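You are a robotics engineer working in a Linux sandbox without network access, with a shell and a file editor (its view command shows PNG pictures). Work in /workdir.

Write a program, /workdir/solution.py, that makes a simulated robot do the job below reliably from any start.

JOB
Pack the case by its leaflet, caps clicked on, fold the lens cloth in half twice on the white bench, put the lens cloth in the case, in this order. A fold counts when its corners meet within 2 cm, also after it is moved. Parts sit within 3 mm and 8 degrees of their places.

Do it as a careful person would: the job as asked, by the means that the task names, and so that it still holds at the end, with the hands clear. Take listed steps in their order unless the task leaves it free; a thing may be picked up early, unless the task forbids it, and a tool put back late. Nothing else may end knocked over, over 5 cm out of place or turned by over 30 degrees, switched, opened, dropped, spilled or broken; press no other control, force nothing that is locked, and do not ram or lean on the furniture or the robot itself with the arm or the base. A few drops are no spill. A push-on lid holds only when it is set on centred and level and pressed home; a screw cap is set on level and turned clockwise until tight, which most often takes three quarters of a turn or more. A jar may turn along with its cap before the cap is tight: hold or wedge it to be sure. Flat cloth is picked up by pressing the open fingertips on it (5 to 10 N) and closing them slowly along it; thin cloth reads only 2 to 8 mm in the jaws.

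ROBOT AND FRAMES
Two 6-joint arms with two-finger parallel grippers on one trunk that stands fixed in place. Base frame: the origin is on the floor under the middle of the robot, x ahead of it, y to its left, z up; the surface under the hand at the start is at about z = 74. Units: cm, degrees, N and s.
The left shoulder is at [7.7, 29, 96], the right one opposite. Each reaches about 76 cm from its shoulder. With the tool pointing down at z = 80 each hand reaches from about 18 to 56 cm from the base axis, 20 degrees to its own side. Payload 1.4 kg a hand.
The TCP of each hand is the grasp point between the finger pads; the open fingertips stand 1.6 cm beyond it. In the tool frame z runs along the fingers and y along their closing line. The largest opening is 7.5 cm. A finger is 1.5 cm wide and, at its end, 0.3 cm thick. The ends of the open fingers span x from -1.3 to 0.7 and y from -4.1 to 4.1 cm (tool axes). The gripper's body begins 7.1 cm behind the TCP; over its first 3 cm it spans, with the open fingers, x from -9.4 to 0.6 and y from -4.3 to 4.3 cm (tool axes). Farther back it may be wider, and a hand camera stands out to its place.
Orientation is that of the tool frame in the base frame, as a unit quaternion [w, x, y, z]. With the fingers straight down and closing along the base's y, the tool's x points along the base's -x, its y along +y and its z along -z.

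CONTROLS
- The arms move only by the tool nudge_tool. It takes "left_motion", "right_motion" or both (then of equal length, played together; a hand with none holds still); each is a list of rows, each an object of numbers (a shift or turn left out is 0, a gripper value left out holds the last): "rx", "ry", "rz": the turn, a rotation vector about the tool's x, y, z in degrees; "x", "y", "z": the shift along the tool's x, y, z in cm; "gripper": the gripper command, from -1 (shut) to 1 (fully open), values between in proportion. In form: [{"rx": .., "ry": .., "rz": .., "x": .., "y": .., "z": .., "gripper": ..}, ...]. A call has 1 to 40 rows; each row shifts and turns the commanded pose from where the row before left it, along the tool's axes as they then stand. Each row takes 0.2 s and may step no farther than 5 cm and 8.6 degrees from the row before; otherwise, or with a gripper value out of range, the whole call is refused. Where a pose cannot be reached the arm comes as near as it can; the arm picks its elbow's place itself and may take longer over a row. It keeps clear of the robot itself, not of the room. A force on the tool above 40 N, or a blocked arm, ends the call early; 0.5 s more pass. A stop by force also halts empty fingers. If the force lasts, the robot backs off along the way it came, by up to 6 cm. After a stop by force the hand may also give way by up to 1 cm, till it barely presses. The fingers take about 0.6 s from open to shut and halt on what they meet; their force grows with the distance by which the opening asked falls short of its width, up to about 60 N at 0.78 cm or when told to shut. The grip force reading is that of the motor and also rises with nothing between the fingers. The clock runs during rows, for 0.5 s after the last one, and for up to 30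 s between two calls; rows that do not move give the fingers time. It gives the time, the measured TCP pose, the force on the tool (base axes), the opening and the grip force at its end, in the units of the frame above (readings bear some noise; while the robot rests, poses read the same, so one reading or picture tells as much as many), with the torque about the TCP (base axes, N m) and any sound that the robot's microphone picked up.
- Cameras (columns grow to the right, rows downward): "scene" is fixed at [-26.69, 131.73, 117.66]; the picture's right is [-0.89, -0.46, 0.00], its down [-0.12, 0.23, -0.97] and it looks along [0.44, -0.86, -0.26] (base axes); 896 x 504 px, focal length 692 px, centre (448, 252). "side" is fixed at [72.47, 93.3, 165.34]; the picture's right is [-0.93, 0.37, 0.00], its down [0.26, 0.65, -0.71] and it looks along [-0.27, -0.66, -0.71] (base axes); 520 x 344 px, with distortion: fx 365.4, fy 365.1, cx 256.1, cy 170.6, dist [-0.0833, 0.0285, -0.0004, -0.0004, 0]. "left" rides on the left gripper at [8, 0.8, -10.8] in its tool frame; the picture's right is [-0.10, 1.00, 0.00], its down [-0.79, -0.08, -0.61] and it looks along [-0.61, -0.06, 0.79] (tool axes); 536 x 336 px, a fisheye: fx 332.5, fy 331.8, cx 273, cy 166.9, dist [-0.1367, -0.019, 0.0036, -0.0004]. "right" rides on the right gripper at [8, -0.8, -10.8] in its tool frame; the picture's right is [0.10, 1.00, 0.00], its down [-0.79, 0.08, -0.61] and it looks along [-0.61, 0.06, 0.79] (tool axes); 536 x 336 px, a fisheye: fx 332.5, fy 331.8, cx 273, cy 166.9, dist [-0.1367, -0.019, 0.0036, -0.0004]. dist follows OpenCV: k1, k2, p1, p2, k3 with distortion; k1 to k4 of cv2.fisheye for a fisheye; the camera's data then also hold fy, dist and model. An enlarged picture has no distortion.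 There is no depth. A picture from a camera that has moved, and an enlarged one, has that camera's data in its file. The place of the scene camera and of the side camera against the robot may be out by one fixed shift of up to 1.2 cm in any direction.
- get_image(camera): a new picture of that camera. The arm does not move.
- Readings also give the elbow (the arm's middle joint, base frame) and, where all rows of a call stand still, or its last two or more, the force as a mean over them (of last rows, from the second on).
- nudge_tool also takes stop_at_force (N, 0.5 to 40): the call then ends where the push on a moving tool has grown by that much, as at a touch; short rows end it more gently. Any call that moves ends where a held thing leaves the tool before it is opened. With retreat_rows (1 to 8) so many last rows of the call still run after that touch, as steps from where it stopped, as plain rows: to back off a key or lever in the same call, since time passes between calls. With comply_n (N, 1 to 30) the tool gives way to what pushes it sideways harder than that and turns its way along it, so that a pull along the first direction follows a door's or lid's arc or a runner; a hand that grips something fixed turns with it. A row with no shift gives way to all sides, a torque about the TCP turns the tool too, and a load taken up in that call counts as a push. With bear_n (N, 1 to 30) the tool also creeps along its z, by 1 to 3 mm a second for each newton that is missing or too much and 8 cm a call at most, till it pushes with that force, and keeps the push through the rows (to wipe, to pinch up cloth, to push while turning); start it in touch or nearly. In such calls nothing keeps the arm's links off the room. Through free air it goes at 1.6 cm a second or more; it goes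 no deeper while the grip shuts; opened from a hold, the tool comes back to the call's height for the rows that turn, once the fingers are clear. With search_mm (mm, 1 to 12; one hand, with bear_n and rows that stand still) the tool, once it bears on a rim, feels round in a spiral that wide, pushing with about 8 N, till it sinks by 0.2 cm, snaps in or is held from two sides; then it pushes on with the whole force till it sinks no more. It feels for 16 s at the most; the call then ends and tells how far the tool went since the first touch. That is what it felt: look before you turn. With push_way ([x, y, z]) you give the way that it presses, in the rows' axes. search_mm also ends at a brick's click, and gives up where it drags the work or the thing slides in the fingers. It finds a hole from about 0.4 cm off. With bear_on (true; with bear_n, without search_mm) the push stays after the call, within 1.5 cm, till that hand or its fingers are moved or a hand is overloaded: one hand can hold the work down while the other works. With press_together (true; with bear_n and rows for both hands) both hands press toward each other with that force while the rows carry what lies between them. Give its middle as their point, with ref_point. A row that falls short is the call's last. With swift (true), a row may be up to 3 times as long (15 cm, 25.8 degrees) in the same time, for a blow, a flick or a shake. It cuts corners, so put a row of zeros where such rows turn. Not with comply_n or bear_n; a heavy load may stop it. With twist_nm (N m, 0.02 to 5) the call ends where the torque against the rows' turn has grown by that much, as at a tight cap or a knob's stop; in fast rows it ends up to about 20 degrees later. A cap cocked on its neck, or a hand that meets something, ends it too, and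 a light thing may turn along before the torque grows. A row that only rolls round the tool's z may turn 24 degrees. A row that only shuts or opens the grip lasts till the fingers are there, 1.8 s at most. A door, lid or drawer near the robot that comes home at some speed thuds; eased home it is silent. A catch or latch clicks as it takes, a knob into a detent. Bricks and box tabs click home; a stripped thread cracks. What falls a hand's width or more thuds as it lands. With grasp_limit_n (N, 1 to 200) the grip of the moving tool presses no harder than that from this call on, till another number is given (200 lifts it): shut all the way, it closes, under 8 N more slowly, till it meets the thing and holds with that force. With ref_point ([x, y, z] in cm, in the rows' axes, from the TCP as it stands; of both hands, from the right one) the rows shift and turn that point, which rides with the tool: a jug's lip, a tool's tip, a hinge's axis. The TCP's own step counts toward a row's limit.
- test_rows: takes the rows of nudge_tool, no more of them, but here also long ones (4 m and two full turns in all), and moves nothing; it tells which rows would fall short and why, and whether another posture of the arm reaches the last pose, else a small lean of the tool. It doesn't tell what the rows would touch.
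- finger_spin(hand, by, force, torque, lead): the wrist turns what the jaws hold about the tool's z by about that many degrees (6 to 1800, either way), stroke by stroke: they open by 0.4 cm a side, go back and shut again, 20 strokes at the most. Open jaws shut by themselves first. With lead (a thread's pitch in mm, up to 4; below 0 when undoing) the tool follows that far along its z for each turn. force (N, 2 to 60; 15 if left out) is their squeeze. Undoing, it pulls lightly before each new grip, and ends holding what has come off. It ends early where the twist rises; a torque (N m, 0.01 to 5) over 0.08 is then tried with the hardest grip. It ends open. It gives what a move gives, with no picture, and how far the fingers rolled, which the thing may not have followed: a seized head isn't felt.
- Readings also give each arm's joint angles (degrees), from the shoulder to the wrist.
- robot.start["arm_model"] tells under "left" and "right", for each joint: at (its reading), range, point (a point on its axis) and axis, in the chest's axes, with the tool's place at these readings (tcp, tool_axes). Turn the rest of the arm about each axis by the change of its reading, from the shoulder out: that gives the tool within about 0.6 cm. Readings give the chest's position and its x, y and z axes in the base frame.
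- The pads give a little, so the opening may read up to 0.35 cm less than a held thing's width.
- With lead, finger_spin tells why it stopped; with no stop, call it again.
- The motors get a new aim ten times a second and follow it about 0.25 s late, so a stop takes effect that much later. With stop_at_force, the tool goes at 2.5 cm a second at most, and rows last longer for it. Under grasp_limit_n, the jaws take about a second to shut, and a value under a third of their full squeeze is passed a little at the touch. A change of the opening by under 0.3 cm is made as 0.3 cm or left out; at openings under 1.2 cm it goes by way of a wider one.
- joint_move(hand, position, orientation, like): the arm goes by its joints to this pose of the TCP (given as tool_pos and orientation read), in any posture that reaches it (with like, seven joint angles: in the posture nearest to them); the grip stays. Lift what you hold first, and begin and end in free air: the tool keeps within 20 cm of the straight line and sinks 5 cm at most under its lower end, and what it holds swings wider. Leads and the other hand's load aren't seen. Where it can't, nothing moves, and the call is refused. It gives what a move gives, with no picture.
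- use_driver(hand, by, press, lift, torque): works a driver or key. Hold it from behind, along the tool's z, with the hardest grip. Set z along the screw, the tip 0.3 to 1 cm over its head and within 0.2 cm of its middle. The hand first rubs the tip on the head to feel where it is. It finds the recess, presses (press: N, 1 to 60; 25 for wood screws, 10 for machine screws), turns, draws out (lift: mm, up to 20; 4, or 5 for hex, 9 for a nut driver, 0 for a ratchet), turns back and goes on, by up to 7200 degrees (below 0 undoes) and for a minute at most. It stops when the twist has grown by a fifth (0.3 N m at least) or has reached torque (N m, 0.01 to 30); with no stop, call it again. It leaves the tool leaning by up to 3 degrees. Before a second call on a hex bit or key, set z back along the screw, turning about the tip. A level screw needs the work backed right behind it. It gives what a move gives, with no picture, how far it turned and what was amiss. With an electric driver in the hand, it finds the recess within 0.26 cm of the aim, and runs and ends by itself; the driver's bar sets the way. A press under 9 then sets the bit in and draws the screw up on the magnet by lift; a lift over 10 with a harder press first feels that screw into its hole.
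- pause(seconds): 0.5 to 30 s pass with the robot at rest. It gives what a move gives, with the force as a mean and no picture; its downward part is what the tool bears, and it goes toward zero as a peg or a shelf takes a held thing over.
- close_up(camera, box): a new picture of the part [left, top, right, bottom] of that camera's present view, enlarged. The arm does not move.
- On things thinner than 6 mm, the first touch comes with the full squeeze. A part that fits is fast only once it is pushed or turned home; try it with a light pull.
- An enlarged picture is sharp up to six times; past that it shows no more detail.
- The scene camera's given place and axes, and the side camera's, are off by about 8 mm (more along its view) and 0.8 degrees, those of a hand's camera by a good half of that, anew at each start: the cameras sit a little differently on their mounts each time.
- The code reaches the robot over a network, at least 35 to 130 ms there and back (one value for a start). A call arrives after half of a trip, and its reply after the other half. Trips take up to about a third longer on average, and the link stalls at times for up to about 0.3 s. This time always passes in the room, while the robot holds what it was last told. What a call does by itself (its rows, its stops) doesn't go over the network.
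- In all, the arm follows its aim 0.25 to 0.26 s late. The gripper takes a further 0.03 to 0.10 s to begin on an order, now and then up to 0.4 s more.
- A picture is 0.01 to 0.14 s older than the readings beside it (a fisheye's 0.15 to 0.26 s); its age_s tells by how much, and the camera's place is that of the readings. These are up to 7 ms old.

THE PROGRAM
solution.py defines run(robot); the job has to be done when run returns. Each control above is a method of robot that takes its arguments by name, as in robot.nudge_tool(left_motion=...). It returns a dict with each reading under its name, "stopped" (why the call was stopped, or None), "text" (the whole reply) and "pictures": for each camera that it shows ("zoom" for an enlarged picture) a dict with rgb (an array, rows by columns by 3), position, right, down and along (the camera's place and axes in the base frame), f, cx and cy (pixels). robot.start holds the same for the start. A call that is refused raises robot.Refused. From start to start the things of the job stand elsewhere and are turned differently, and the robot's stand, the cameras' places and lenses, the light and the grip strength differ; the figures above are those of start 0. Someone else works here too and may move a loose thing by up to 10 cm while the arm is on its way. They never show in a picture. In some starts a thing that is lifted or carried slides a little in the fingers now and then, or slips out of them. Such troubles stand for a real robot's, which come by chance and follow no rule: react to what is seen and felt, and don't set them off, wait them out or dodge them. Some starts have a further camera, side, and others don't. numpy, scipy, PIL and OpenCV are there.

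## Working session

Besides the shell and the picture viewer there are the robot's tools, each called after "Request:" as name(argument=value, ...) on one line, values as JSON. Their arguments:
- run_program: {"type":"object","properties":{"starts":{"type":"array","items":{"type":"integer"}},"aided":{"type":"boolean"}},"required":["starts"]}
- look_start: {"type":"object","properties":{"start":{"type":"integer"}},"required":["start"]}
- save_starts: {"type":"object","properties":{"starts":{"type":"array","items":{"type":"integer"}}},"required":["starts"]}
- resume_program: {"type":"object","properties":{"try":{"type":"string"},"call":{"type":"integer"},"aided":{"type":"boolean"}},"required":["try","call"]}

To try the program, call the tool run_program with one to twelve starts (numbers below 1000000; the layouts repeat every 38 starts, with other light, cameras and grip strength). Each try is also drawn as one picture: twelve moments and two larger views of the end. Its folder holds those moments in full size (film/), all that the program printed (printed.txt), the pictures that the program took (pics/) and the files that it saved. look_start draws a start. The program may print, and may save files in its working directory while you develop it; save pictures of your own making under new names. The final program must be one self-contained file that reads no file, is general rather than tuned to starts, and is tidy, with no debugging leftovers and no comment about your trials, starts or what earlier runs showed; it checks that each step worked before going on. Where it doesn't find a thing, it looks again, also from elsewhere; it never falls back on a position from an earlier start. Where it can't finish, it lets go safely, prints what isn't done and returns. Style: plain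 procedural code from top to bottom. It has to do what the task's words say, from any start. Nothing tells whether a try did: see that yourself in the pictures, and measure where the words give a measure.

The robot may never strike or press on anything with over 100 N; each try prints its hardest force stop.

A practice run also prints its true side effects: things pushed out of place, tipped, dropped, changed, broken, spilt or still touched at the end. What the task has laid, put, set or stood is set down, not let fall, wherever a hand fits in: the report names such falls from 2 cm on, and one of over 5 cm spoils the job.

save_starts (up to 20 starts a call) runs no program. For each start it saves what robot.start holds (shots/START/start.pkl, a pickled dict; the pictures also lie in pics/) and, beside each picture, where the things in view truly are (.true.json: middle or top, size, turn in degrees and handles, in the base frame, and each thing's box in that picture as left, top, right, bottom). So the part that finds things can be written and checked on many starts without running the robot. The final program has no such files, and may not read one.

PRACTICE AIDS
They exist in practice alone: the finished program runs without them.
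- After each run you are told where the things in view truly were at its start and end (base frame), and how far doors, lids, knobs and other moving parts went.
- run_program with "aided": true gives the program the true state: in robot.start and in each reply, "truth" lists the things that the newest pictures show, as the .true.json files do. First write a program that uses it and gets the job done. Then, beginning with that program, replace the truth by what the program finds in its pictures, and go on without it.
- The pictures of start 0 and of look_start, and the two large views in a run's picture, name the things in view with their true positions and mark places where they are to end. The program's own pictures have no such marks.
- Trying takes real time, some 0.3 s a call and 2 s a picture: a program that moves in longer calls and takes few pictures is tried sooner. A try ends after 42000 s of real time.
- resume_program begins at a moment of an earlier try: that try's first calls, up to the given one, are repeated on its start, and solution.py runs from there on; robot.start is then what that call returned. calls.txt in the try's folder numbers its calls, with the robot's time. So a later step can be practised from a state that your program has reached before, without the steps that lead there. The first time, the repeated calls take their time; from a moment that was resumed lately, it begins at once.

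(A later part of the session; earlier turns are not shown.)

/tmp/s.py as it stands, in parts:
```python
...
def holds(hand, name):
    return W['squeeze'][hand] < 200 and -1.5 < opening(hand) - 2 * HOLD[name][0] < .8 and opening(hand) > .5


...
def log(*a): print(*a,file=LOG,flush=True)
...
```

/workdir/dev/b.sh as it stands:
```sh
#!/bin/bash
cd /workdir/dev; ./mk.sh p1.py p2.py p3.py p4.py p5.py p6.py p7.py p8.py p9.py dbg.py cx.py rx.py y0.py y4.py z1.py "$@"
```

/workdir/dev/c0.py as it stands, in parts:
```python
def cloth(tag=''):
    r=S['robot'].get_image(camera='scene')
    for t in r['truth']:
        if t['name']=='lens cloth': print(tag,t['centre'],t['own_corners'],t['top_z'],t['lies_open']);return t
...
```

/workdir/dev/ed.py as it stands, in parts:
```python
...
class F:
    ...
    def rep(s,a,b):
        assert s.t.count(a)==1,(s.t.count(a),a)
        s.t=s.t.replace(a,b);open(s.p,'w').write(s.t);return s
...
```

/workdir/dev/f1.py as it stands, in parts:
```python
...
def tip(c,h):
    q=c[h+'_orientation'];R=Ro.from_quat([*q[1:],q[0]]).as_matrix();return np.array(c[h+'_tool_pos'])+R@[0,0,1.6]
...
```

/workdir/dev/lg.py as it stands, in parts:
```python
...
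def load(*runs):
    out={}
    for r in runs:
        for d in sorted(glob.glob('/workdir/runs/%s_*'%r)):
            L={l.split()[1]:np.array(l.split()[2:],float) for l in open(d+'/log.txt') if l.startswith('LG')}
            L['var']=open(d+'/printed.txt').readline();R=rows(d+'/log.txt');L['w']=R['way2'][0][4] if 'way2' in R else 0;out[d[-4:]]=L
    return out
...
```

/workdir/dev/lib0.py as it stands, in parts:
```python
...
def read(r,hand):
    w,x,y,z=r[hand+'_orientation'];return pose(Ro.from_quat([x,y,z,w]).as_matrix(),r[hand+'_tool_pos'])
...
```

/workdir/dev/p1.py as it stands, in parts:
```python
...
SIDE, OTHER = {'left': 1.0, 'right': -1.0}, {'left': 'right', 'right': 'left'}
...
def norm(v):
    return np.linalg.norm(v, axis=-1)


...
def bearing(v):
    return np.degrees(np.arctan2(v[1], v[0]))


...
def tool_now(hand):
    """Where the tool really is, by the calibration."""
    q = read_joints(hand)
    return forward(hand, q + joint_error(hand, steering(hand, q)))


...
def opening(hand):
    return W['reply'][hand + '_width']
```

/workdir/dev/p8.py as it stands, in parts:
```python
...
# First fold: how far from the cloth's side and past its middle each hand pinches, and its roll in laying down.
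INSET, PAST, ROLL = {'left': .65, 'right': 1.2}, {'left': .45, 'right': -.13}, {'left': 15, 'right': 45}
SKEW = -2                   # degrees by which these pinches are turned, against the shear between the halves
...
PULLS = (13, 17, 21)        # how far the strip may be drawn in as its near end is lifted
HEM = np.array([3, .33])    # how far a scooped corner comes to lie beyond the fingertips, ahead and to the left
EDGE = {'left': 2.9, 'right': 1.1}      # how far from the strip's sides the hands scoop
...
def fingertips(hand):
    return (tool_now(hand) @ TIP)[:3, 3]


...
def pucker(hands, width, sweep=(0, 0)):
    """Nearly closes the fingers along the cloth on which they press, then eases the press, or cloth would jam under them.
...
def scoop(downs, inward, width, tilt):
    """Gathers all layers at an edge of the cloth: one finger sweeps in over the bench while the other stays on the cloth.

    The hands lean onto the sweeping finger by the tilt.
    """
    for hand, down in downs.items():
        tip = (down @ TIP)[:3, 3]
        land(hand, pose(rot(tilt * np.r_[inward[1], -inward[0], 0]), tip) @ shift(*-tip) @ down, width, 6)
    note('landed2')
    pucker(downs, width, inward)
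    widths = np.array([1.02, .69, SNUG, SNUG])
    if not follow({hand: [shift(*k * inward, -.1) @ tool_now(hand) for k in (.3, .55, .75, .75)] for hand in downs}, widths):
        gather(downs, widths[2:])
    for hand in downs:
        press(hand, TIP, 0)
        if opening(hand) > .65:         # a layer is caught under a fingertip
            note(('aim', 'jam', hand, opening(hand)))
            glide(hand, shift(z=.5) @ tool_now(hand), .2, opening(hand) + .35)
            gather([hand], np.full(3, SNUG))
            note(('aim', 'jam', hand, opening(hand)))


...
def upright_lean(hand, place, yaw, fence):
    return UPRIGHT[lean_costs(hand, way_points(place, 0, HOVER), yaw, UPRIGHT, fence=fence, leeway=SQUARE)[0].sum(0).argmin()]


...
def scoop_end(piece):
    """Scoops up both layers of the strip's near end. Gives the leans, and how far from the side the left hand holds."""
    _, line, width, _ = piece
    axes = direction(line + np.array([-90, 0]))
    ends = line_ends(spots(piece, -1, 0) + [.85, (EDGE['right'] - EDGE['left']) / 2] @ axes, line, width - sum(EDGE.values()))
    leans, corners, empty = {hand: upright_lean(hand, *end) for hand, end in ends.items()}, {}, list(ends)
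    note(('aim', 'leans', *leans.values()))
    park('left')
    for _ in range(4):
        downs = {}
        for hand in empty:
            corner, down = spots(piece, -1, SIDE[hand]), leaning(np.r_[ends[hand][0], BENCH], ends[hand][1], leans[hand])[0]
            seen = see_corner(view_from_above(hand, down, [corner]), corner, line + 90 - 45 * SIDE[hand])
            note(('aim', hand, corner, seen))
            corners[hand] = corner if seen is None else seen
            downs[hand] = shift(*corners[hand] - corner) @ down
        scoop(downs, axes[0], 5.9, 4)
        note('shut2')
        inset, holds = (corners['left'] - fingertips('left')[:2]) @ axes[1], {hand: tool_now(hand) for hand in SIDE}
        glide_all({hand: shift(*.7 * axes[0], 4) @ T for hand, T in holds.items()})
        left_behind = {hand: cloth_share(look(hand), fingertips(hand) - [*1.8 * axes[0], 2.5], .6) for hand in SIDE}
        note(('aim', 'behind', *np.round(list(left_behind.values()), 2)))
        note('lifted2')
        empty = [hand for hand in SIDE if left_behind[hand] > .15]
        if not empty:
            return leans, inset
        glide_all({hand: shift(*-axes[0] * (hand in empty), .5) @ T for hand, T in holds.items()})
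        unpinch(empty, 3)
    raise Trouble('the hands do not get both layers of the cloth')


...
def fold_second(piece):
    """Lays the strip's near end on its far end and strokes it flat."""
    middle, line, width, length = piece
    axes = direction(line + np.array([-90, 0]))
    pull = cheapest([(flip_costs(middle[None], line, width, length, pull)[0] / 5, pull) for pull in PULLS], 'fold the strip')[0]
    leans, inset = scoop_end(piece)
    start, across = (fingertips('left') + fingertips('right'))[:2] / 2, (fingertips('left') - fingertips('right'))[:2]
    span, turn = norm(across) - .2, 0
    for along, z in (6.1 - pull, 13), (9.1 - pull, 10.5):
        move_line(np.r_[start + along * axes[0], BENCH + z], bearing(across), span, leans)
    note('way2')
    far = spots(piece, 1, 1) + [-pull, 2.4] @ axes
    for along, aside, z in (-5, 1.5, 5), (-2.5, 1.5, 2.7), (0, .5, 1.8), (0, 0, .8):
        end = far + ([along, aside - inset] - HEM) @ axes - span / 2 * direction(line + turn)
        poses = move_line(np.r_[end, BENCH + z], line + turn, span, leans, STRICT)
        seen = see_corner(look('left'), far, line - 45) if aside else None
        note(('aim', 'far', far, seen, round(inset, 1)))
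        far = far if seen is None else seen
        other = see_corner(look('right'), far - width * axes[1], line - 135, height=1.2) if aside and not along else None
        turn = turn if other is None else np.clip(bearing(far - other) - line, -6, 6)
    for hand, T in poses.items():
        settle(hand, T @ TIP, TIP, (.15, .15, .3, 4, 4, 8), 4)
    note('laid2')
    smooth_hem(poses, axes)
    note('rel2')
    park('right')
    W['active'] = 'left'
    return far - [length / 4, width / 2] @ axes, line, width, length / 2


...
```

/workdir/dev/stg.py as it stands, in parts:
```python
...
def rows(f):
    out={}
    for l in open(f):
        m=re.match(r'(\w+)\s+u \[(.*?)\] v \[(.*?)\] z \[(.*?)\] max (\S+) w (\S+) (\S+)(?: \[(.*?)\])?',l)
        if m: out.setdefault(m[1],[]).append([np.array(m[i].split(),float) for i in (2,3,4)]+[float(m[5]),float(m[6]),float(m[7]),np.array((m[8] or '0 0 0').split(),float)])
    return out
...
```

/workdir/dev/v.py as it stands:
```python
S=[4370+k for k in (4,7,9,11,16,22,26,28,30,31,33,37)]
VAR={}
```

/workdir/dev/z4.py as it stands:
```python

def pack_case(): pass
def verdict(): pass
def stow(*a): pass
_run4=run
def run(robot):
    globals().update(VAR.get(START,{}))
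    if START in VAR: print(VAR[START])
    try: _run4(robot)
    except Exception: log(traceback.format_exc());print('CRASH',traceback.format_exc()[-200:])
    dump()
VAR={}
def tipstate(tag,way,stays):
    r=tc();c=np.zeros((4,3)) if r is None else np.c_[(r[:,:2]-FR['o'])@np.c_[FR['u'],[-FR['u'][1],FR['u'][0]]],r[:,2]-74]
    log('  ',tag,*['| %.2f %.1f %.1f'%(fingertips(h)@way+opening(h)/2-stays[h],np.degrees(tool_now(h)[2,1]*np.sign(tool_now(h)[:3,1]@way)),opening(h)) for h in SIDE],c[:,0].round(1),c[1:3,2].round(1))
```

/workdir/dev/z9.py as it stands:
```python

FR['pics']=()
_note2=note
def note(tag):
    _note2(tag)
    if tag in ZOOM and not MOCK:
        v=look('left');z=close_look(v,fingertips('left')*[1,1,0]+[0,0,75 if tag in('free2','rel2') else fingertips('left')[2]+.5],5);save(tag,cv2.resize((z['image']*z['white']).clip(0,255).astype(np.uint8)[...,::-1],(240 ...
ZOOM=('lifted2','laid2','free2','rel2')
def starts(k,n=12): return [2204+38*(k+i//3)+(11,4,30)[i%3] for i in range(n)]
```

```bash
cd /workdir/dev; head -12 f1.py | cut -c1-200; cat > pr.py <<'E'
from f1 import *
from stg import rows,f as ff
import re,glob
np.set_printoptions(precision=2,suppress=True,linewidth=200)
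def P(x): u,v,z=x[:3];return np.array([(u[1]+u[2]-u[0]-u[3])/2,(v[1]+v[2]-v[0]-v[3])/2])
X=[]
for r in sys.argv[1:]:
    Y=[]
    for d in sorted(glob.glob('/workdir/runs/%s_*'%r)):
        try: R=rows(d+'/log.txt');la,wy,ld,re_=[R[t][-1] for t in ('landed2','way2','laid2','rel2')]
        except Exception: continue
        if re_[3]>2.8: continue
        L=open(d+'/log.txt').read();C=pickle.load(open(d+'/d.pkl','rb'))[2]
        def at(t):
            n=int(re.findall(r'\n'+t+r' .* (\d+)\n',L)[-1]);return [c for c in C[:n] if c and 'left_width' in c][-1]
        k=at('landed2')['corners'];u=(k[0]+k[3]-k[1]-k[2]);u[2]=0;u/=np.linalg.norm(u);M=np.array([u,[-u[1],u[0],0],[0,0,1]])
        T={t:[M@(tip(at(t),h)-k[2]) for h in ('left','right')] for t in ('landed2','shut2','lifted2','way2','laid2')}
        D={t:a-b for t,(a,b) in T.items()}
        Y.append(np.r_[P(re_),P(re_)[1]-P(ld)[1],D['landed2'][:2],(D['shut2']-D['landed2'])[:2],(D['laid2']-D['landed2'])[:2],wy[1][3]-la[1][3],ld[1][3]-wy[1][3],(T['shut2'][0]-T['landed2'][0])[:2],(T['shut2'][1]-T['landed2'][1])[:2],ld[4],ld[5]])
        if r>'119': print(d[-4:],ff(*Y[-1]))
    Y=np.array(Y);print(r,len(Y),Y.mean(0));X+=list(Y-Y.mean(0))
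X=np.array(X);print('Pu Pv dPv | Dland | Dshut | Dlaid | drift drift2 | Lmove | Rmove | w');print(len(X),X.std(0));print(np.corrcoef(X.T)[:3])
E
python3 pr.py 117 118 119 120 121
```

```text
import pickle,sys,numpy as np
from scipy.spatial.transform import Rotation as Ro
np.set_printoptions(precision=1,suppress=True,linewidth=200,floatmode='fixed')
def tip(c,h):
    q=c[h+'_orientation'];R=Ro.from_quat([*q[1:],q[0]]).as_matrix();return np.array(c[h+'_tool_pos'])+R@[0,0,1.6]
def show(d,a,b):
    C=pickle.load(open('/workdir/runs/%s/d.pkl'%d,'rb'))[2]
    for i,c in enumerate(C):
        if c and a<=i<=b and 'left_width' in c:
            L,R=tip(c,'left'),tip(c,'right');k=c.get('corners');u=(L-R)[:2];u/=np.linalg.norm(u);M=np.array([[u[0],u[1],0],[u[1],-u[0],0],[0,0,1]])
            print(i,c.get('by','')[:14].ljust(14),'w %.2f %.2f'%(c['left_width'],c['right_width']),'z %.1f %.1f sp %.1f'%(L[2]-74,R[2]-74,np.linalg.norm(L-R)),*([] if k is None else [M@(k[j]-(L if j i
if __name__=='__main__': show(sys.argv[1],int(sys.argv[2]),int(sys.argv[3]))
117 12 [ 0.42  0.11  0.52  0.32  8.40  0.27 -0.65  0.08 -0.87  1.27 -0.13  2.34 -0.26  2.07  0.39  0.33  0.38]
118 9 [ 0.54 -0.17  0.40  0.14  9.07  0.18 -0.41  0.12 -0.76  1.13 -0.01  2.42 -0.11  2.24  0.30  0.37  0.35]
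119 8 [ 0.19  0.19  0.64  0.34  8.33  0.22 -0.49 -0.33 -0.60  1.14 -0.00  2.43 -0.19  2.21  0.30  0.43  0.36]
4336 +.7 -.8 -.1 +1.7 +8.1 -.1 -.6 -.2 -1.0 +.5 -.1 +2.2 -.2 +2.2 +.4 +.4 +.3
4339 +.5 +1.1 +1.0 +.7 +7.9 +.2 -.2 -.1 -.3 +1.1 -.5 +2.6 -.0 +2.4 +.2 +.4 +.5
4341 -.3 +.5 +1.3 +.1 +10.3 +.0 -1.0 -.0 -1.0 +1.2 -.1 +2.2 -.4 +2.2 +.6 +.4 +.4
4343 -.8 -.3 +.9 +.6 +9.1 +.1 -.7 -.3 -.9 -.2 -.1 +2.2 -.4 +2.1 +.3 +.4 +.5
4348 -.1 +.2 +.4 +.8 +8.5 -.3 -.3 -.7 -.3 +1.7 +.0 +2.0 -.1 +2.3 +.1 +.3 +.4
4354 +.5 +.4 +.2 +.2 +9.5 +.7 -.2 +.5 -.5 +1.5 +.0 +2.8 -.2 +2.1 +.0 +.5 +.5
4358 +.3 -.0 -.1 +.5 +7.4 +.2 -.4 +.5 -.5 +.3 -.1 +2.3 -.2 +2.1 +.2 +.5 +.4
4360 -.2 +.6 +.7 +.2 +9.2 +.3 -.4 +.3 -.8 +1.2 +.0 +2.4 -.1 +2.1 +.3 +.5 +.5
4362 +.6 +.3 +.9 -.4 +9.4 -.0 -.4 +.3 -.6 +2.2 +.0 +2.3 -.2 +2.4 +.1 +.5 +.5
4363 +.1 +.8 +1.2 +.9 +9.4 +.0 -.4 -.4 -.8 +.7 +.0 +2.3 -.2 +2.3 +.2 +.5 +.8
4365 -.6 -.1 +.4 -.1 +8.8 +.3 -.5 +.3 -.5 +1.3 -.2 +2.5 -.2 +2.2 +.2 +.4 +.4
4366 -.3 +.6 +1.5 -2.1 +6.9 +2.7 -.2 +2.4 -.6 +1.9 +.0 +2.7 -.2 +.0 +.0 +.4 +.4
120 12 [ 0.02  0.26  0.69  0.27  8.71  0.34 -0.43  0.21 -0.66  1.12 -0.09  2.37 -0.20  2.03  0.22  0.42  0.46]
4374 +1.5 -.5 -.1 +2.2 +7.5 +1.5 -.8 -.1 -.6 -1.2 +.0 +4.7 -.2 +3.2 +.6 +.5 +.4
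4377 +.2 -.7 +.2 +.8 +8.2 +.3 -.7 -.1 -1.0 +1.9 +.0 +2.8 -.3 +2.6 +.4 +.4 +.4
4379 -.1 +.8 +.5 -.0 +9.1 -.1 -.6 +.0 -.8 +1.2 -.2 +2.7 -.2 +2.8 +.4 +.4 +.4
4381 +.2 +.1 +.6 +1.3 +7.8 +.0 -1.1 -.2 -1.1 +1.2 -.2 +2.6 -.5 +2.6 +.6 +.5 +.5
4386 -.3 +.3 +.4 +.8 +7.8 -.4 -.4 -.5 -.4 +2.0 +.0 +2.2 -.2 +2.5 +.2 +.5 +.4
4392 +.3 +.8 +1.5 +.6 +9.1 -.0 -1.2 -.3 -1.5 +1.6 +.0 +2.4 -.5 +2.4 +.7 +.3 +.4
4396 +.5 -.6 -.2 +.7 +7.3 +.4 -.5 -.0 -.2 +.8 +.0 +2.8 -.2 +2.4 +.2 +.5 +.4
4398 +.2 -.2 +.3 +.2 +8.8 +.8 -1.0 +.6 -1.0 +.0 -.1 +3.1 -.5 +2.3 +.5 +.5 +.4
4400 -.0 +.3 +.6 +.1 +10.0 +.1 -.6 -.1 -.7 +2.1 +.0 +2.8 -.2 +2.8 +.3 +.4 +.4
4401 -1.0 -.0 +1.0 -2.8 +8.0 +3.0 -.5 +3.6 -.6 +.8 +.0 +3.0 -.5 +.0 +.0 +.3 +.4
4403 +.3 +.1 +1.2 +.5 +8.7 -.5 -1.1 -.7 -1.7 +1.5 +.0 +2.5 -.4 +2.9 +.8 +.4 +.4
4407 +.1 +.5 +.7 +.7 +8.0 +.1 -.7 +.1 -.7 +1.0 +.0 +2.8 -.4 +2.7 +.3 +.5 +.5
121 12 [ 0.17  0.05  0.57  0.42  8.36  0.43 -0.77  0.19 -0.86  1.07 -0.04  2.86 -0.34  2.43  0.43  0.43  0.43]
Pu Pv dPv | Dland | Dshut | Dlaid | drift drift2 | Lmove | Rmove | w
53 [0.51 0.56 0.57 0.88 0.95 0.67 0.25 0.82 0.38 0.81 0.17 0.35 0.13 0.57 0.20 0.07 0.12]
[[ 1.00 -0.37 -0.34  0.39 -0.12 -0.04  0.00 -0.22  0.10 -0.25  0.13  0.40  0.07  0.29  0.05  0.15 -0.03]
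 [-0.37  1.00  0.74 -0.11 -0.01 -0.09 -0.06 -0.02 -0.14  0.29  0.02 -0.17  0.12  0.00  0.15 -0.20 -0.17]
 [-0.34  0.74  1.00 -0.27  0.00  0.01 -0.34  0.06 -0.41  0.27  0.16 -0.23 -0.24 -0.15  0.26 -0.33 -0.20]]
```

```bash
cd /workdir/dev; cp p8.py p8_v22.py; python3 - <<'E'
from ed import F
f=F('p8.py')
f.rep("{'left': .45, 'right': -.13}","{'left': .25, 'right': 0}")
f.rep("HEM = np.array([3, .33])   ","HEM = np.array([2.85, .1]) ")
f.rep("""    The hands lean onto the sweeping finger by the tilt.
""","""    The hands lean onto the sweeping finger by the tilt. Gives where their fingertips met the cloth.
""")
f.rep("""    note('landed2')
    pucker(downs, width, inward)
""","""    note('landed2')
    landed = {hand: fingertips(hand)[:2] for hand in downs}
    pucker(downs, width, inward)
""")
f.rep("""            note(('aim', 'jam', hand, opening(hand)))


def glide_all""","""            note(('aim', 'jam', hand, opening(hand)))
    return landed


def glide_all""")
f.rep("Gives the leans, and how far from the side the left hand holds.","Gives the leans, and how far from the left side each hand holds.")
f.rep("    leans, corners, empty = {hand: upright_lean(hand, *end) for hand, end in ends.items()}, {}, list(ends)",
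      "    leans, corners, landed, empty = {hand: upright_lean(hand, *end) for hand, end in ends.items()}, {}, {}, list(ends)")
f.rep("        scoop(downs, axes[0], 5.9, 4)","        landed.update(scoop(downs, axes[0], 5.9, 4))")
f.rep("        inset, holds = (corners['left'] - fingertips('left')[:2]) @ axes[1], {hand: tool_now(hand) for hand in SIDE}","        holds = {hand: tool_now(hand) for hand in SIDE}")
f.rep("            return leans, inset","            return leans, [(corners['left'] - landed[hand]) @ axes[1] for hand in SIDE]")
f.rep("    leans, inset = scoop_end(piece)","    leans, (inset, farthest) = scoop_end(piece)")
f.rep("    span, turn = norm(across) - .2, 0","    span, turn = min(farthest - inset, norm(across) + 1), 0")
f.rep("""        turn = turn if other is None else np.clip(bearing(far - other) - line, -6, 6)
""","""        turn = turn if other is None else np.clip(bearing(far - other) - line, -6, 6)
        note(('aim', 'other', other, turn, span, norm(across)))
""")
E
./b.sh z4.py z9.py v.py; timeout 550 python3 mock.py 11 2>&1 | tail -3
```

```text
MOCK 11 done 95 calls 237 s sim 44 s real
```

Request:
run_program(starts=[4374,4377,4379,4381,4386,4392,4396,4398,4400,4401,4403,4407], aided=true)

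```text
start 4374: the program ran to its end; ended at 343 s after 178 calls; force stops 0; side effects: none; picture: runs/123_start4374/film.png
truly, at the start (base frame, cm): polish tin middle [31.2, -34.3, 75.6], turned -82.0 degrees; eye loupe middle [37.9, -22.4, 75.8], turned -93.0 degrees; lens brush middle [37.7, -28.2, 77.8], turned 51.0 degrees; dust blower middle [34.0, -43.2, 78.6], turned 106.0 degrees; swab tube middle [38.0, -8.8, 77.5], turned -84.0 degrees; lens cleaner middle [29.7, -26.4, 78.1], turned -116.0 degrees; cleaner cap middle [36.3, -3.0, 75.3], turned 171.0 degrees; swab cap middle [28.4, -4.0, 74.7], turned -64.0 degrees; polish cap middle [29.4, -19.3, 74.6], turned -78.0 degrees; lens cloth middle [47.6, 25.7, 74.0], its own corners [[33.2, 40.5, 74.1], [32.8, 12.4, 74.1], [61.1, 11.4, 74.1], [61.6, 39.5, 74.1]], 100% lying open; white bench top [59.0, -1.5, 74.0], turned -90.0 degrees; case top [53.0, -25.9, 74.5], turned -90.0 degrees; blue case middle [53.0, -19.5, 75.2], turned -90.0 degrees
truly, at the end (base frame, cm): polish tin middle [31.2, -34.3, 75.6], turned -82.0 degrees; eye loupe middle [37.9, -22.4, 75.8], turned -93.0 degrees; lens brush middle [37.7, -28.2, 77.8], turned 51.0 degrees; dust blower middle [34.0, -43.2, 78.6], turned 106.0 degrees; swab tube middle [38.0, -8.8, 77.5], turned -84.0 degrees; lens cleaner middle [29.7, -26.4, 78.1], turned -116.0 degrees; cleaner cap middle [36.3, -3.0, 75.3], turned 171.0 degrees; swab cap middle [28.4, -4.0, 74.7], turned -64.0 degrees; polish cap middle [29.4, -19.3, 74.6], turned -78.0 degrees; lens cloth middle [41.6, 20.1, 74.4], its own corners [[48.5, 26.9, 74.2], [48.7, 26.6, 75.2], [47.6, 27.0, 75.4], [48.1, 25.7, 74.1]], 28% lying open; white bench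 top [59.0, -1.5, 74.0], turned -90.0 degrees; case top [53.0, -25.9, 74.5], turned -90.0 degrees; lamp hood middle [47.5, 78.0, 76.8], turned -90.0 degrees
fold 1 gap 0.3 0.1 shear -0.4 -0.4 rel2 1.9/1.4

start 4377: the program ran to its end; ended at 330 s after 177 calls; force stops 0; side effects: none; picture: runs/123_start4377/film.png
truly, at the start (base frame, cm): polish tin middle [43.4, -37.6, 75.6], turned 42.0 degrees; eye loupe middle [34.4, -46.5, 75.8], turned 152.0 degrees; lens brush middle [44.0, -51.9, 77.8], turned -9.0 degrees; dust blower middle [35.2, -36.9, 78.6], turned -162.0 degrees; swab tube middle [35.6, -5.1, 77.5], turned -11.0 degrees; lens cleaner middle [41.9, -13.5, 78.1], turned -81.0 degrees; cleaner cap middle [32.6, -11.4, 75.3], turned 15.0 degrees; swab cap middle [36.3, -22.3, 74.7], turned -86.0 degrees; polish cap middle [42.9, -28.5, 74.6], turned -90.0 degrees; lens cloth middle [51.3, 12.5, 74.0], its own corners [[39.1, 29.1, 74.1], [34.8, 1.3, 74.1], [62.7, -3.5, 74.1], [67.0, 24.3, 74.1]], 100% lying open; white bench top [64.0, -11.5, 74.0], turned -90.0 degrees; case top [58.0, -35.9, 74.5], turned -90.0 degrees; blue case middle [58.0, -29.5, 75.2], turned -90.0 degrees
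truly, at the end (base frame, cm): polish tin middle [43.4, -37.6, 75.6], turned 42.0 degrees; eye loupe middle [34.4, -46.5, 75.8], turned 152.0 degrees; lens brush middle [44.0, -51.9, 77.8], turned -9.0 degrees; dust blower middle [35.2, -36.9, 78.6], turned -162.0 degrees; swab tube middle [35.6, -5.1, 77.5], turned -11.0 degrees; lens cleaner middle [41.9, -13.5, 78.1], turned -81.0 degrees; cleaner cap middle [32.6, -11.4, 75.3], turned 15.0 degrees; swab cap middle [36.3, -22.3, 74.7], turned -86.0 degrees; polish cap middle [42.9, -28.5, 74.6], turned -90.0 degrees; lens cloth middle [41.9, 22.9, 74.5], its own corners [[48.4, 28.8, 74.1], [49.7, 29.2, 74.8], [48.0, 30.2, 75.2], [48.8, 27.5, 74.1]], 29% lying open; white bench top [64.0, -11.5, 74.0], turned -90.0 degrees; case top [58.0, -35.9, 74.5], turned -90.0 degrees; spot lens middle [42.5, 71.5, 74.5], turned -90.0 degrees; lamp hood middle [52.5, 68.0, 76.8], turned -90.0 degrees
fold 1 gap 0.2 0.0 shear -0.7 -0.6 rel2 3.0/2.8

start 4379: the program ran to its end; ended at 365 s after 195 calls; force stops 0; side effects: none; picture: runs/123_start4379/film.png
truly, at the start (base frame, cm): polish tin middle [53.3, -41.5, 75.6], turned -95.0 degrees; eye loupe middle [44.3, -42.1, 75.8], turned -132.0 degrees; lens brush middle [38.7, -37.8, 77.8], turned -90.0 degrees; dust blower middle [41.2, -32.2, 78.6], turned -104.0 degrees; swab tube middle [43.7, -1.0, 77.5], turned 175.0 degrees; lens cleaner middle [43.8, -10.0, 78.1], turned -67.0 degrees; cleaner cap middle [37.1, -3.0, 75.3], turned 165.0 degrees; swab cap middle [37.5, -13.6, 74.7], turned -15.0 degrees; polish cap middle [40.8, -20.0, 74.6], turned -3.0 degrees; lens cloth middle [46.6, 22.4, 74.0], its own corners [[30.4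, 35.2, 74.1], [33.7, 7.2, 74.1], [61.9, 10.1, 74.1], [58.6, 38.0, 74.1]], 100% lying open; white bench top [64.0, -1.5, 74.0], turned -90.0 degrees; case top [58.0, -25.9, 74.5], turned -90.0 degrees; blue case middle [58.0, -19.5, 75.2], turned -90.0 degrees
truly, at the end (base frame, cm): polish tin middle [53.3, -41.5, 75.6], turned -95.0 degrees; eye loupe middle [44.3, -42.1, 75.8], turned -132.0 degrees; lens brush middle [38.7, -37.8, 77.8], turned -90.0 degrees; dust blower middle [41.2, -32.2, 78.6], turned -104.0 degrees; swab tube middle [43.7, -1.0, 77.5], turned 175.0 degrees; lens cleaner middle [43.7, -10.0, 78.1], turned -66.0 degrees; cleaner cap middle [37.1, -3.0, 75.3], turned 165.0 degrees; swab cap middle [37.5, -13.6, 74.7], turned -15.0 degrees; polish cap middle [40.8, -20.0, 74.6], turned -3.0 degrees; lens cloth middle [43.4, 12.4, 74.4], its own corners [[49.9, 17.9, 74.1], [49.7, 19.6, 75.1], [49.6, 20.0, 75.2], [49.4, 17.9, 74.0]], 29% lying open; white bench top [64.0, -1.5, 74.0], turned -90.0 degrees; case top [58.0, -25.9, 74.5], turned -90.0 degrees
fold 1 gap -0.2 -0.1 shear -0.5 -0.6 rel2 2.4/2.1

start 4381: the program ran to its end; ended at 322 s after 166 calls; force stops 0; side effects: none; picture: runs/123_start4381/film.png
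truly, at the start (base frame, cm): polish tin middle [38.0, -22.0, 75.6], turned -149.0 degrees; eye loupe middle [39.4, -46.9, 75.8], turned -65.0 degrees; lens brush middle [28.4, -19.5, 77.8], turned 173.0 degrees; dust blower middle [30.0, -39.6, 78.6], turned -156.0 degrees; swab tube middle [38.0, -32.6, 77.5], turned -173.0 degrees; lens cleaner middle [34.2, -14.1, 78.1], turned 105.0 degrees; cleaner cap middle [33.0, -5.1, 75.3], turned 153.0 degrees; swab cap middle [38.8, -6.2, 74.7], turned -56.0 degrees; polish cap middle [29.2, -28.3, 74.6], turned 79.0 degrees; lens cloth middle [51.2, 20.3, 74.0], its own corners [[39.4, 37.3, 74.1], [34.4, 9.7, 74.1], [62.2, 4.1, 74.1], [67.3, 31.7, 74.1]], 100% lying open; white bench top [59.0, -6.5, 74.0], turned -90.0 degrees; case top [53.0, -30.9, 74.5], turned -90.0 degrees; blue case middle [53.0, -24.5, 75.2], turned -90.0 degrees
truly, at the end (base frame, cm): polish tin middle [38.0, -22.0, 75.6], turned -149.0 degrees; eye loupe middle [39.4, -46.9, 75.8], turned -65.0 degrees; lens brush middle [28.4, -19.5, 77.8], turned 173.0 degrees; dust blower middle [30.0, -39.6, 78.6], turned -156.0 degrees; swab tube middle [38.0, -32.6, 77.5], turned -173.0 degrees; lens cleaner middle [34.2, -14.1, 78.1], turned 105.0 degrees; cleaner cap middle [33.0, -5.1, 75.3], turned 153.0 degrees; swab cap middle [38.8, -6.2, 74.7], turned -56.0 degrees; polish cap middle [29.2, -28.3, 74.6], turned 79.0 degrees; lens cloth middle [41.4, 14.4, 74.4], its own corners [[48.5, 20.6, 74.2], [49.0, 20.4, 74.9], [48.4, 20.8, 75.3], [48.0, 20.2, 74.1]], 27% lying open; white bench top [59.0, -6.5, 74.0], turned -90.0 degrees; case top [53.0, -30.9, 74.5], turned -90.0 degrees; lamp hood middle [47.5, 73.0, 76.8], turned -90.0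 degrees; spot lens middle [37.5, 76.5, 74.5], turned -90.0 degrees
fold 1 gap 0.3 -0.2 shear -0.4 -0.4 rel2 1.4/1.0

start 4386: the program ran to its end; ended at 317 s after 163 calls; force stops 0; side effects: none; picture: runs/123_start4386/film.png
truly, at the start (base frame, cm): polish tin middle [29.6, -48.2, 75.6], turned -25.0 degrees; eye loupe middle [34.9, -38.5, 75.8], turned -33.0 degrees; lens brush middle [37.1, -10.3, 77.8], turned -92.0 degrees; dust blower middle [47.9, -50.8, 78.6], turned 155.0 degrees; swab tube middle [39.2, -18.5, 77.5], turned -17.0 degrees; lens cleaner middle [38.2, -27.8, 78.1], turned 75.0 degrees; cleaner cap middle [28.9, -7.1, 75.3], turned 17.0 degrees; swab cap middle [32.0, -21.4, 74.7], turned -118.0 degrees; polish cap middle [30.3, -27.8, 74.6], turned 95.0 degrees; lens cloth middle [44.5, 19.3, 74.0], its own corners [[28.4, 32.2, 74.1], [31.5, 4.2, 74.1], [59.7, 6.9, 74.1], [56.6, 34.8, 74.1]], 100% lying open; white bench top [59.0, -6.5, 74.0], turned -90.0 degrees; case top [53.0, -30.9, 74.5], turned -90.0 degrees; blue case middle [53.0, -24.5, 75.2], turned -90.0 degrees
truly, at the end (base frame, cm): polish tin middle [29.6, -48.2, 75.6], turned -25.0 degrees; eye loupe middle [34.9, -38.5, 75.8], turned -33.0 degrees; lens brush middle [37.1, -10.3, 77.8], turned -92.0 degrees; dust blower middle [47.9, -50.8, 78.6], turned 155.0 degrees; swab tube middle [39.2, -18.5, 77.5], turned -17.0 degrees; lens cleaner middle [38.2, -27.8, 78.1], turned 75.0 degrees; cleaner cap middle [28.9, -7.1, 75.3], turned 17.0 degrees; swab cap middle [32.0, -21.4, 74.7], turned -118.0 degrees; polish cap middle [30.3, -27.8, 74.6], turned 95.0 degrees; lens cloth middle [42.2, 17.3, 74.4], its own corners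 [[49.1, 23.7, 74.1], [49.1, 24.4, 75.1], [48.6, 24.5, 75.3], [48.4, 23.0, 74.1]], 28% lying open; white bench top [59.0, -6.5, 74.0], turned -90.0 degrees; case top [53.0, -30.9, 74.5], turned -90.0 degrees; lamp hood middle [47.5, 73.0, 76.8], turned -90.0 degrees; spot lens middle [37.5, 76.5, 74.5], turned -90.0 degrees
fold 1 gap 0.5 -0.1 shear -0.3 -0.2 rel2 1.9/1.6

start 4392: the program ran to its end; ended at 319 s after 162 calls; force stops 0; side effects: none; picture: runs/123_start4392/film.png
truly, at the start (base frame, cm): polish tin middle [49.0, -54.1, 75.6], turned -162.0 degrees; eye loupe middle [41.4, -50.0, 75.8], turned 3.0 degrees; lens brush middle [36.5, -15.7, 77.8], turned -137.0 degrees; dust blower middle [50.1, -47.1, 78.6], turned 0.0 degrees; swab tube middle [35.7, -32.0, 77.5], turned -96.0 degrees; lens cleaner middle [36.0, -7.7, 78.1], turned 35.0 degrees; cleaner cap middle [29.1, -2.5, 75.3], turned 54.0 degrees; swab cap middle [29.4, -8.0, 74.7], turned -114.0 degrees; polish cap middle [28.9, -26.9, 74.6], turned -93.0 degrees; lens cloth middle [45.4, 16.6, 74.0], its own corners [[27.5, 26.9, 74.1], [34.8, -0.2, 74.1], [62.3, 6.6, 74.1], [55.1, 33.8, 74.1]], 100% lying open; white bench top [59.0, -6.5, 74.0], turned -90.0 degrees; case top [53.0, -30.9, 74.5], turned -90.0 degrees; blue case middle [53.0, -24.5, 75.2], turned -90.0 degrees
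truly, at the end (base frame, cm): polish tin middle [49.0, -54.1, 75.6], turned -162.0 degrees; eye loupe middle [41.4, -50.0, 75.8], turned 3.0 degrees; lens brush middle [36.5, -15.7, 77.8], turned -137.0 degrees; dust blower middle [50.1, -47.1, 78.6], turned 0.0 degrees; swab tube middle [35.7, -32.0, 77.5], turned -96.0 degrees; lens cleaner middle [36.0, -7.7, 78.1], turned 35.0 degrees; cleaner cap middle [29.1, -2.5, 75.3], turned 54.0 degrees; swab cap middle [29.4, -8.0, 74.7], turned -114.0 degrees; polish cap middle [28.9, -26.9, 74.6], turned -93.0 degrees; lens cloth middle [42.1, 20.5, 74.4], its own corners [[49.8, 26.6, 74.1], [49.9, 25.2, 74.4], [48.9, 26.7, 75.3], [48.5, 26.6, 74.1]], 28% lying open; white bench top [59.0, -6.5, 74.0], turned -90.0 degrees; case top [53.0, -30.9, 74.5], turned -90.0 degrees; spot lens middle [37.5, 76.5, 74.5], turned -90.0 degrees
fold 1 gap 0.0 -0.2 shear -0.6 -0.5 rel2 2.0/2.0

start 4396: the program ran to its end; ended at 312 s after 166 calls; force stops 0; side effects: none; picture: runs/123_start4396/film.png
truly, at the start (base frame, cm): polish tin middle [24.5, -43.8, 75.6], turned -166.0 degrees; eye loupe middle [31.7, -46.7, 75.8], turned -68.0 degrees; lens brush middle [36.9, -8.7, 77.8], turned 71.0 degrees; dust blower middle [27.4, -25.4, 78.6], turned -96.0 degrees; swab tube middle [21.1, -27.7, 77.5], turned 174.0 degrees; lens cleaner middle [30.7, -11.7, 78.1], turned -71.0 degrees; cleaner cap middle [26.6, -4.8, 75.3], turned -125.0 degrees; swab cap middle [34.0, -21.5, 74.7], turned 68.0 degrees; polish cap middle [30.3, -33.4, 74.6], turned 87.0 degrees; lens cloth middle [45.2, 15.0, 74.0], its own corners [[28.1, 26.5, 74.1], [33.5, -1.1, 74.1], [61.4, 3.9, 74.1], [56.0, 31.5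, 74.1]], 100% lying open; white bench top [54.0, -11.5, 74.0], turned -90.0 degrees; case top [48.0, -35.9, 74.5], turned -90.0 degrees; blue case middle [48.0, -29.5, 75.2], turned -90.0 degrees; leaflet middle [72.5, -25.2, 87.3], turned -81.0 degrees
truly, at the end (base frame, cm): polish tin middle [24.5, -43.8, 75.6], turned -166.0 degrees; eye loupe middle [31.7, -46.7, 75.8], turned -68.0 degrees; lens brush middle [36.9, -8.7, 77.8], turned 71.0 degrees; dust blower middle [27.4, -25.4, 78.6], turned -96.0 degrees; swab tube middle [21.1, -27.7, 77.5], turned 174.0 degrees; lens cleaner middle [30.7, -11.7, 78.1], turned -71.0 degrees; cleaner cap middle [26.6, -4.8, 75.3], turned -125.0 degrees; swab cap middle [34.0, -21.5, 74.7], turned 68.0 degrees; polish cap middle [30.3, -33.4, 74.6], turned 87.0 degrees; lens cloth middle [43.1, 17.6, 74.4], its own corners [[50.7, 23.7, 74.1], [51.2, 23.0, 74.9], [50.3, 23.4, 75.2], [49.6, 23.6, 74.1]], 28% lying open; white bench top [54.0, -11.5, 74.0], turned -90.0 degrees; case top [48.0, -35.9, 74.5], turned -90.0 degrees; lamp hood middle [42.5, 68.0, 76.8], turned -90.0 degrees; spot lens middle [32.5, 71.5, 74.5], turned -90.0 degrees; blue case middle [48.0, -29.5, 75.2], turned -90.0 degrees; lamp hood middle [52.5, 68.0, 76.8], turned -90.0 degrees
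fold 1 gap 0.0 0.0 shear -0.5 -0.6 rel2 1.9/1.7

start 4398: the program ran to its end; ended at 322 s after 167 calls; force stops 0; side effects: none; picture: runs/123_start4398/film.png
truly, at the start (base frame, cm): polish tin middle [31.9, -49.0, 75.6], turned 156.0 degrees; eye loupe middle [27.2, -8.5, 75.8], turned -173.0 degrees; lens brush middle [28.0, -39.9, 77.8], turned 86.0 degrees; dust blower middle [27.3, -31.8, 78.6], turned -60.0 degrees; swab tube middle [22.6, -0.5, 77.5], turned 57.0 degrees; lens cleaner middle [34.0, -23.5, 78.1], turned -11.0 degrees; cleaner cap middle [20.8, -12.0, 75.3], turned 12.0 degrees; swab cap middle [34.5, -6.0, 74.7], turned -114.0 degrees; polish cap middle [25.0, -22.5, 74.6], turned -104.0 degrees; lens cloth middle [37.3, 14.9, 74.0], its own corners [[20.5, 26.9, 74.1], [25.1, -0.9, 74.1], [53.2, 3.3, 74.1], [48.6, 31.1, 74.1]], 100% lying open; white bench top [54.0, -6.5, 74.0], turned -90.0 degrees; case top [48.0, -30.9, 74.5], turned -90.0 degrees; blue case middle [48.0, -24.5, 75.2], turned -90.0 degrees
truly, at the end (base frame, cm): polish tin middle [31.9, -49.0, 75.6], turned 156.0 degrees; eye loupe middle [27.2, -8.5, 75.8], turned -173.0 degrees; lens brush middle [28.0, -39.9, 77.8], turned 86.0 degrees; dust blower middle [27.3, -31.8, 78.6], turned -60.0 degrees; swab tube middle [22.6, -0.5, 77.5], turned 57.0 degrees; lens cleaner middle [34.0, -23.5, 78.1], turned -11.0 degrees; cleaner cap middle [20.8, -12.0, 75.3], turned 12.0 degrees; swab cap middle [34.5, -6.0, 74.7], turned -114.0 degrees; polish cap middle [25.0, -22.5, 74.6], turned -104.0 degrees; lens cloth middle [41.3, 21.1, 74.4], its own corners [[49.2, 27.3, 74.2], [49.2, 26.4, 75.1], [48.2, 26.9, 75.4], [48.1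, 26.8, 74.1]], 26% lying open; white bench top [54.0, -6.5, 74.0], turned -90.0 degrees; case top [48.0, -30.9, 74.5], turned -90.0 degrees; lamp hood middle [42.5, 73.0, 76.8], turned -90.0 degrees; spot lens middle [32.5, 76.5, 74.5], turned -90.0 degrees; blue case middle [48.0, -24.5, 75.2], turned -90.0 degrees; lamp hood middle [52.5, 73.0, 76.8], turned -90.0 degrees
fold 1 gap 0.5 -0.2 shear -0.4 -0.4 rel2 1.6/1.2

start 4400: the program ran to its end; ended at 318 s after 166 calls; force stops 0; side effects: none; picture: runs/123_start4400/film.png
truly, at the start (base frame, cm): polish tin middle [40.2, -47.1, 75.6], turned -83.0 degrees; eye loupe middle [38.0, -30.1, 75.8], turned 155.0 degrees; lens brush middle [36.6, -22.4, 77.8], turned -58.0 degrees; dust blower middle [31.2, -43.0, 78.6], turned -77.0 degrees; swab tube middle [24.5, -21.0, 77.5], turned 141.0 degrees; lens cleaner middle [35.8, -13.5, 78.1], turned 143.0 degrees; cleaner cap middle [41.7, -3.5, 75.3], turned -29.0 degrees; swab cap middle [30.8, -3.3, 74.7], turned 1.0 degrees; polish cap middle [30.8, -22.9, 74.6], turned -96.0 degrees; lens cloth middle [46.5, 15.8, 74.0], its own corners [[27.8, 24.5, 74.1], [37.6, -1.7, 74.1], [64.3, 7.4, 74.1], [54.6, 33.8, 74.1]], 100% lying open; white bench top [59.0, -6.5, 74.0], turned -90.0 degrees; case top [53.0, -30.9, 74.5], turned -90.0 degrees; blue case middle [53.0, -24.5, 75.2], turned -90.0 degrees
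truly, at the end (base frame, cm): polish tin middle [40.2, -47.1, 75.6], turned -83.0 degrees; eye loupe middle [38.0, -30.1, 75.8], turned 155.0 degrees; lens brush middle [36.6, -22.4, 77.8], turned -58.0 degrees; dust blower middle [31.2, -43.0, 78.6], turned -77.0 degrees; swab tube middle [24.5, -21.0, 77.5], turned 141.0 degrees; lens cleaner middle [35.8, -13.5, 78.1], turned 143.0 degrees; cleaner cap middle [41.7, -3.5, 75.3], turned -29.0 degrees; swab cap middle [30.8, -3.3, 74.7], turned 1.0 degrees; polish cap middle [30.8, -22.9, 74.6], turned -96.0 degrees; lens cloth middle [41.6, 17.0, 74.4], its own corners [[49.3, 21.5, 74.2], [49.0, 23.1, 74.9], [48.5, 24.0, 75.3], [48.7, 22.0, 74.1]], 28% lying open; white bench top [59.0, -6.5, 74.0], turned -90.0 degrees; case top [53.0, -30.9, 74.5], turned -90.0 degrees; lamp hood middle [47.5, 73.0, 76.8], turned -90.0 degrees; spot lens middle [37.5, 76.5, 74.5], turned -90.0 degrees
fold 1 gap -0.8 -0.5 shear -0.5 -0.6 rel2 2.8/2.6

start 4401: the program ran to its end; ended at 391 s after 201 calls; force stops 0; side effects: none; picture: runs/123_start4401/film.png
truly, at the start (base frame, cm): polish tin middle [51.3, -58.2, 75.6], turned 174.0 degrees; eye loupe middle [38.6, -42.1, 75.8], turned 130.0 degrees; lens brush middle [39.8, -29.0, 77.8], turned 91.0 degrees; dust blower middle [46.3, -45.0, 78.6], turned 27.0 degrees; swab tube middle [38.0, -14.0, 77.5], turned -73.0 degrees; lens cleaner middle [47.5, -13.6, 78.1], turned 67.0 degrees; cleaner cap middle [39.0, -5.4, 75.3], turned 16.0 degrees; swab cap middle [46.6, -23.0, 74.7], turned 4.0 degrees; polish cap middle [37.8, -34.8, 74.6], turned -165.0 degrees; lens cloth middle [61.0, 10.7, 74.0], its own corners [[45.4, 24.2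, 74.1], [47.4, -3.8, 74.1], [75.7, -2.4, 74.1], [73.8, 25.7, 74.1]], 100% lying open; white bench top [69.0, -11.5, 74.0], turned -90.0 degrees; case top [63.0, -35.9, 74.5], turned -90.0 degrees
truly, at the end (base frame, cm): polish tin middle [51.3, -58.2, 75.6], turned 174.0 degrees; eye loupe middle [38.6, -42.1, 75.8], turned 130.0 degrees; lens brush middle [39.8, -29.0, 77.8], turned 91.0 degrees; dust blower middle [46.3, -45.0, 78.6], turned 27.0 degrees; swab tube middle [38.0, -14.0, 77.5], turned -73.0 degrees; lens cleaner middle [47.5, -13.6, 78.1], turned 67.0 degrees; cleaner cap middle [39.0, -5.4, 75.3], turned 16.0 degrees; swab cap middle [46.6, -23.0, 74.7], turned 4.0 degrees; polish cap middle [37.8, -34.8, 74.6], turned -165.0 degrees; lens cloth middle [46.7, 12.8, 74.4], its own corners [[54.5, 19.2, 74.2], [54.1, 17.9, 75.3], [53.2, 18.7, 75.2], [53.5, 18.6, 74.1]], 26% lying open; white bench top [69.0, -11.5, 74.0], turned -90.0 degrees; case top [63.0, -35.9, 74.5], turned -90.0 degrees; spot lens middle [47.5, 71.5, 74.5], turned -90.0 degrees; lamp hood middle [57.5, 68.0, 76.8], turned -90.0 degrees
fold 1 gap -0.5 -0.3 shear -0.6 -0.7 rel2 1.7/1.4

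start 4403: the program ran to its end; ended at 363 s after 179 calls; force stops 0; side effects: none; picture: runs/123_start4403/film.png
truly, at the start (base frame, cm): polish tin middle [53.5, -48.6, 75.6], turned -31.0 degrees; eye loupe middle [34.9, -36.9, 75.8], turned 24.0 degrees; lens brush middle [44.1, -18.2, 77.8], turned -146.0 degrees; dust blower middle [42.5, -24.7, 78.6], turned -19.0 degrees; swab tube middle [43.8, -45.5, 77.5], turned 70.0 degrees; lens cleaner middle [44.2, -5.4, 78.1], turned 149.0 degrees; cleaner cap middle [39.0, -12.3, 75.3], turned -94.0 degrees; swab cap middle [32.2, -6.5, 74.7], turned 108.0 degrees; polish cap middle [35.4, -26.6, 74.6], turned -93.0 degrees; lens cloth middle [48.3, 18.5, 74.0], its own corners [[30.3, 28.5, 74.1], [38.0, 1.5, 74.1], [65.4, 8.8, 74.1], [57.7, 35.8, 74.1]], 100% lying open; white bench top [64.0, -6.5, 74.0], turned -90.0 degrees; case top [58.0, -30.9, 74.5], turned -90.0 degrees; blue case middle [58.0, -24.5, 75.2], turned -90.0 degrees
truly, at the end (base frame, cm): polish tin middle [53.5, -48.6, 75.6], turned -31.0 degrees; eye loupe middle [34.9, -36.9, 75.8], turned 24.0 degrees; lens brush middle [44.1, -18.2, 77.8], turned -146.0 degrees; dust blower middle [42.5, -24.7, 78.6], turned -19.0 degrees; swab tube middle [43.8, -45.5, 77.5], turned 70.0 degrees; lens cleaner middle [52.4, -5.0, 78.1], turned 180.0 degrees; cleaner cap middle [39.0, -12.3, 75.3], turned -94.0 degrees; swab cap middle [32.2, -6.5, 74.7], turned 108.0 degrees; polish cap middle [35.4, -26.6, 74.6], turned -93.0 degrees; lens cloth middle [43.4, 12.4, 74.5], its own corners [[49.9, 18.6, 74.2], [50.4, 18.9, 75.2], [50.2, 19.3, 75.4], [49.4, 18.5, 74.1]], 27% lying open; white bench top [64.0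, -6.5, 74.0], turned -90.0 degrees; case top [58.0, -30.9, 74.5], turned -90.0 degrees; spot lens middle [42.5, 76.5, 74.5], turned -90.0 degrees; lamp hood middle [52.5, 73.0, 76.8], turned -90.0 degrees
fold 1 gap -0.5 -0.5 shear -0.5 -0.4 rel2 1.7/1.1

start 4407: the program ran to its end; ended at 344 s after 184 calls; force stops 0; side effects: none; picture: runs/123_start4407/film.png
truly, at the start (base frame, cm): polish tin middle [39.8, -46.5, 75.6], turned 29.0 degrees; eye loupe middle [27.1, -30.8, 75.8], turned 98.0 degrees; lens brush middle [32.3, -48.7, 77.8], turned 157.0 degrees; dust blower middle [25.4, -47.4, 78.6], turned -102.0 degrees; swab tube middle [34.0, -21.8, 77.5], turned -12.0 degrees; lens cleaner middle [32.8, -6.8, 78.1], turned 87.0 degrees; cleaner cap middle [27.2, -4.9, 75.3], turned 129.0 degrees; swab cap middle [31.9, -12.5, 74.7], turned 155.0 degrees; polish cap middle [25.6, -22.6, 74.6], turned -92.0 degrees; lens cloth middle [40.9, 20.4, 74.0], its own corners [[30.1, 38.1, 74.1], [23.5, 10.7, 74.1], [51.0, 3.6, 74.1], [57.5, 31.0, 74.1]], 100% lying open; white bench top [54.0, -6.5, 74.0], turned -90.0 degrees; case top [48.0, -30.9, 74.5], turned -90.0 degrees; blue case middle [48.0, -24.5, 75.2], turned -90.0 degrees
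truly, at the end (base frame, cm): polish tin middle [39.8, -46.5, 75.6], turned 29.0 degrees; eye loupe middle [27.1, -30.8, 75.8], turned 98.0 degrees; lens brush middle [32.3, -48.7, 77.8], turned 157.0 degrees; dust blower middle [25.4, -47.4, 78.6], turned -102.0 degrees; swab tube middle [34.0, -21.8, 77.5], turned -12.0 degrees; lens cleaner middle [32.8, -6.8, 78.1], turned 87.0 degrees; cleaner cap middle [27.2, -4.9, 75.3], turned 129.0 degrees; swab cap middle [31.9, -12.5, 74.7], turned 155.0 degrees; polish cap middle [25.6, -22.6, 74.6], turned -92.0 degrees; lens cloth middle [39.4, 17.5, 74.4], its own corners [[44.3, 25.5, 74.1], [44.9, 25.7, 74.9], [43.8, 26.0, 75.4], [44.2, 24.3, 74.1]], 28% lying open; white bench top [54.0, -6.5, 74.0], turned -90.0 degrees; case top [48.0, -30.9, 74.5], turned -90.0 degrees; lamp hood middle [42.5, 73.0, 76.8], turned -90.0 degrees; spot lens middle [32.5, 76.5, 74.5], turned -90.0 degrees; blue case middle [48.0, -24.5, 75.2], turned -90.0 degrees; lamp hood middle [52.5, 73.0, 76.8], turned -90.0 degrees
fold 1 gap 1.1 -0.1 shear -0.3 -0.3 rel2 2.2/1.7
```

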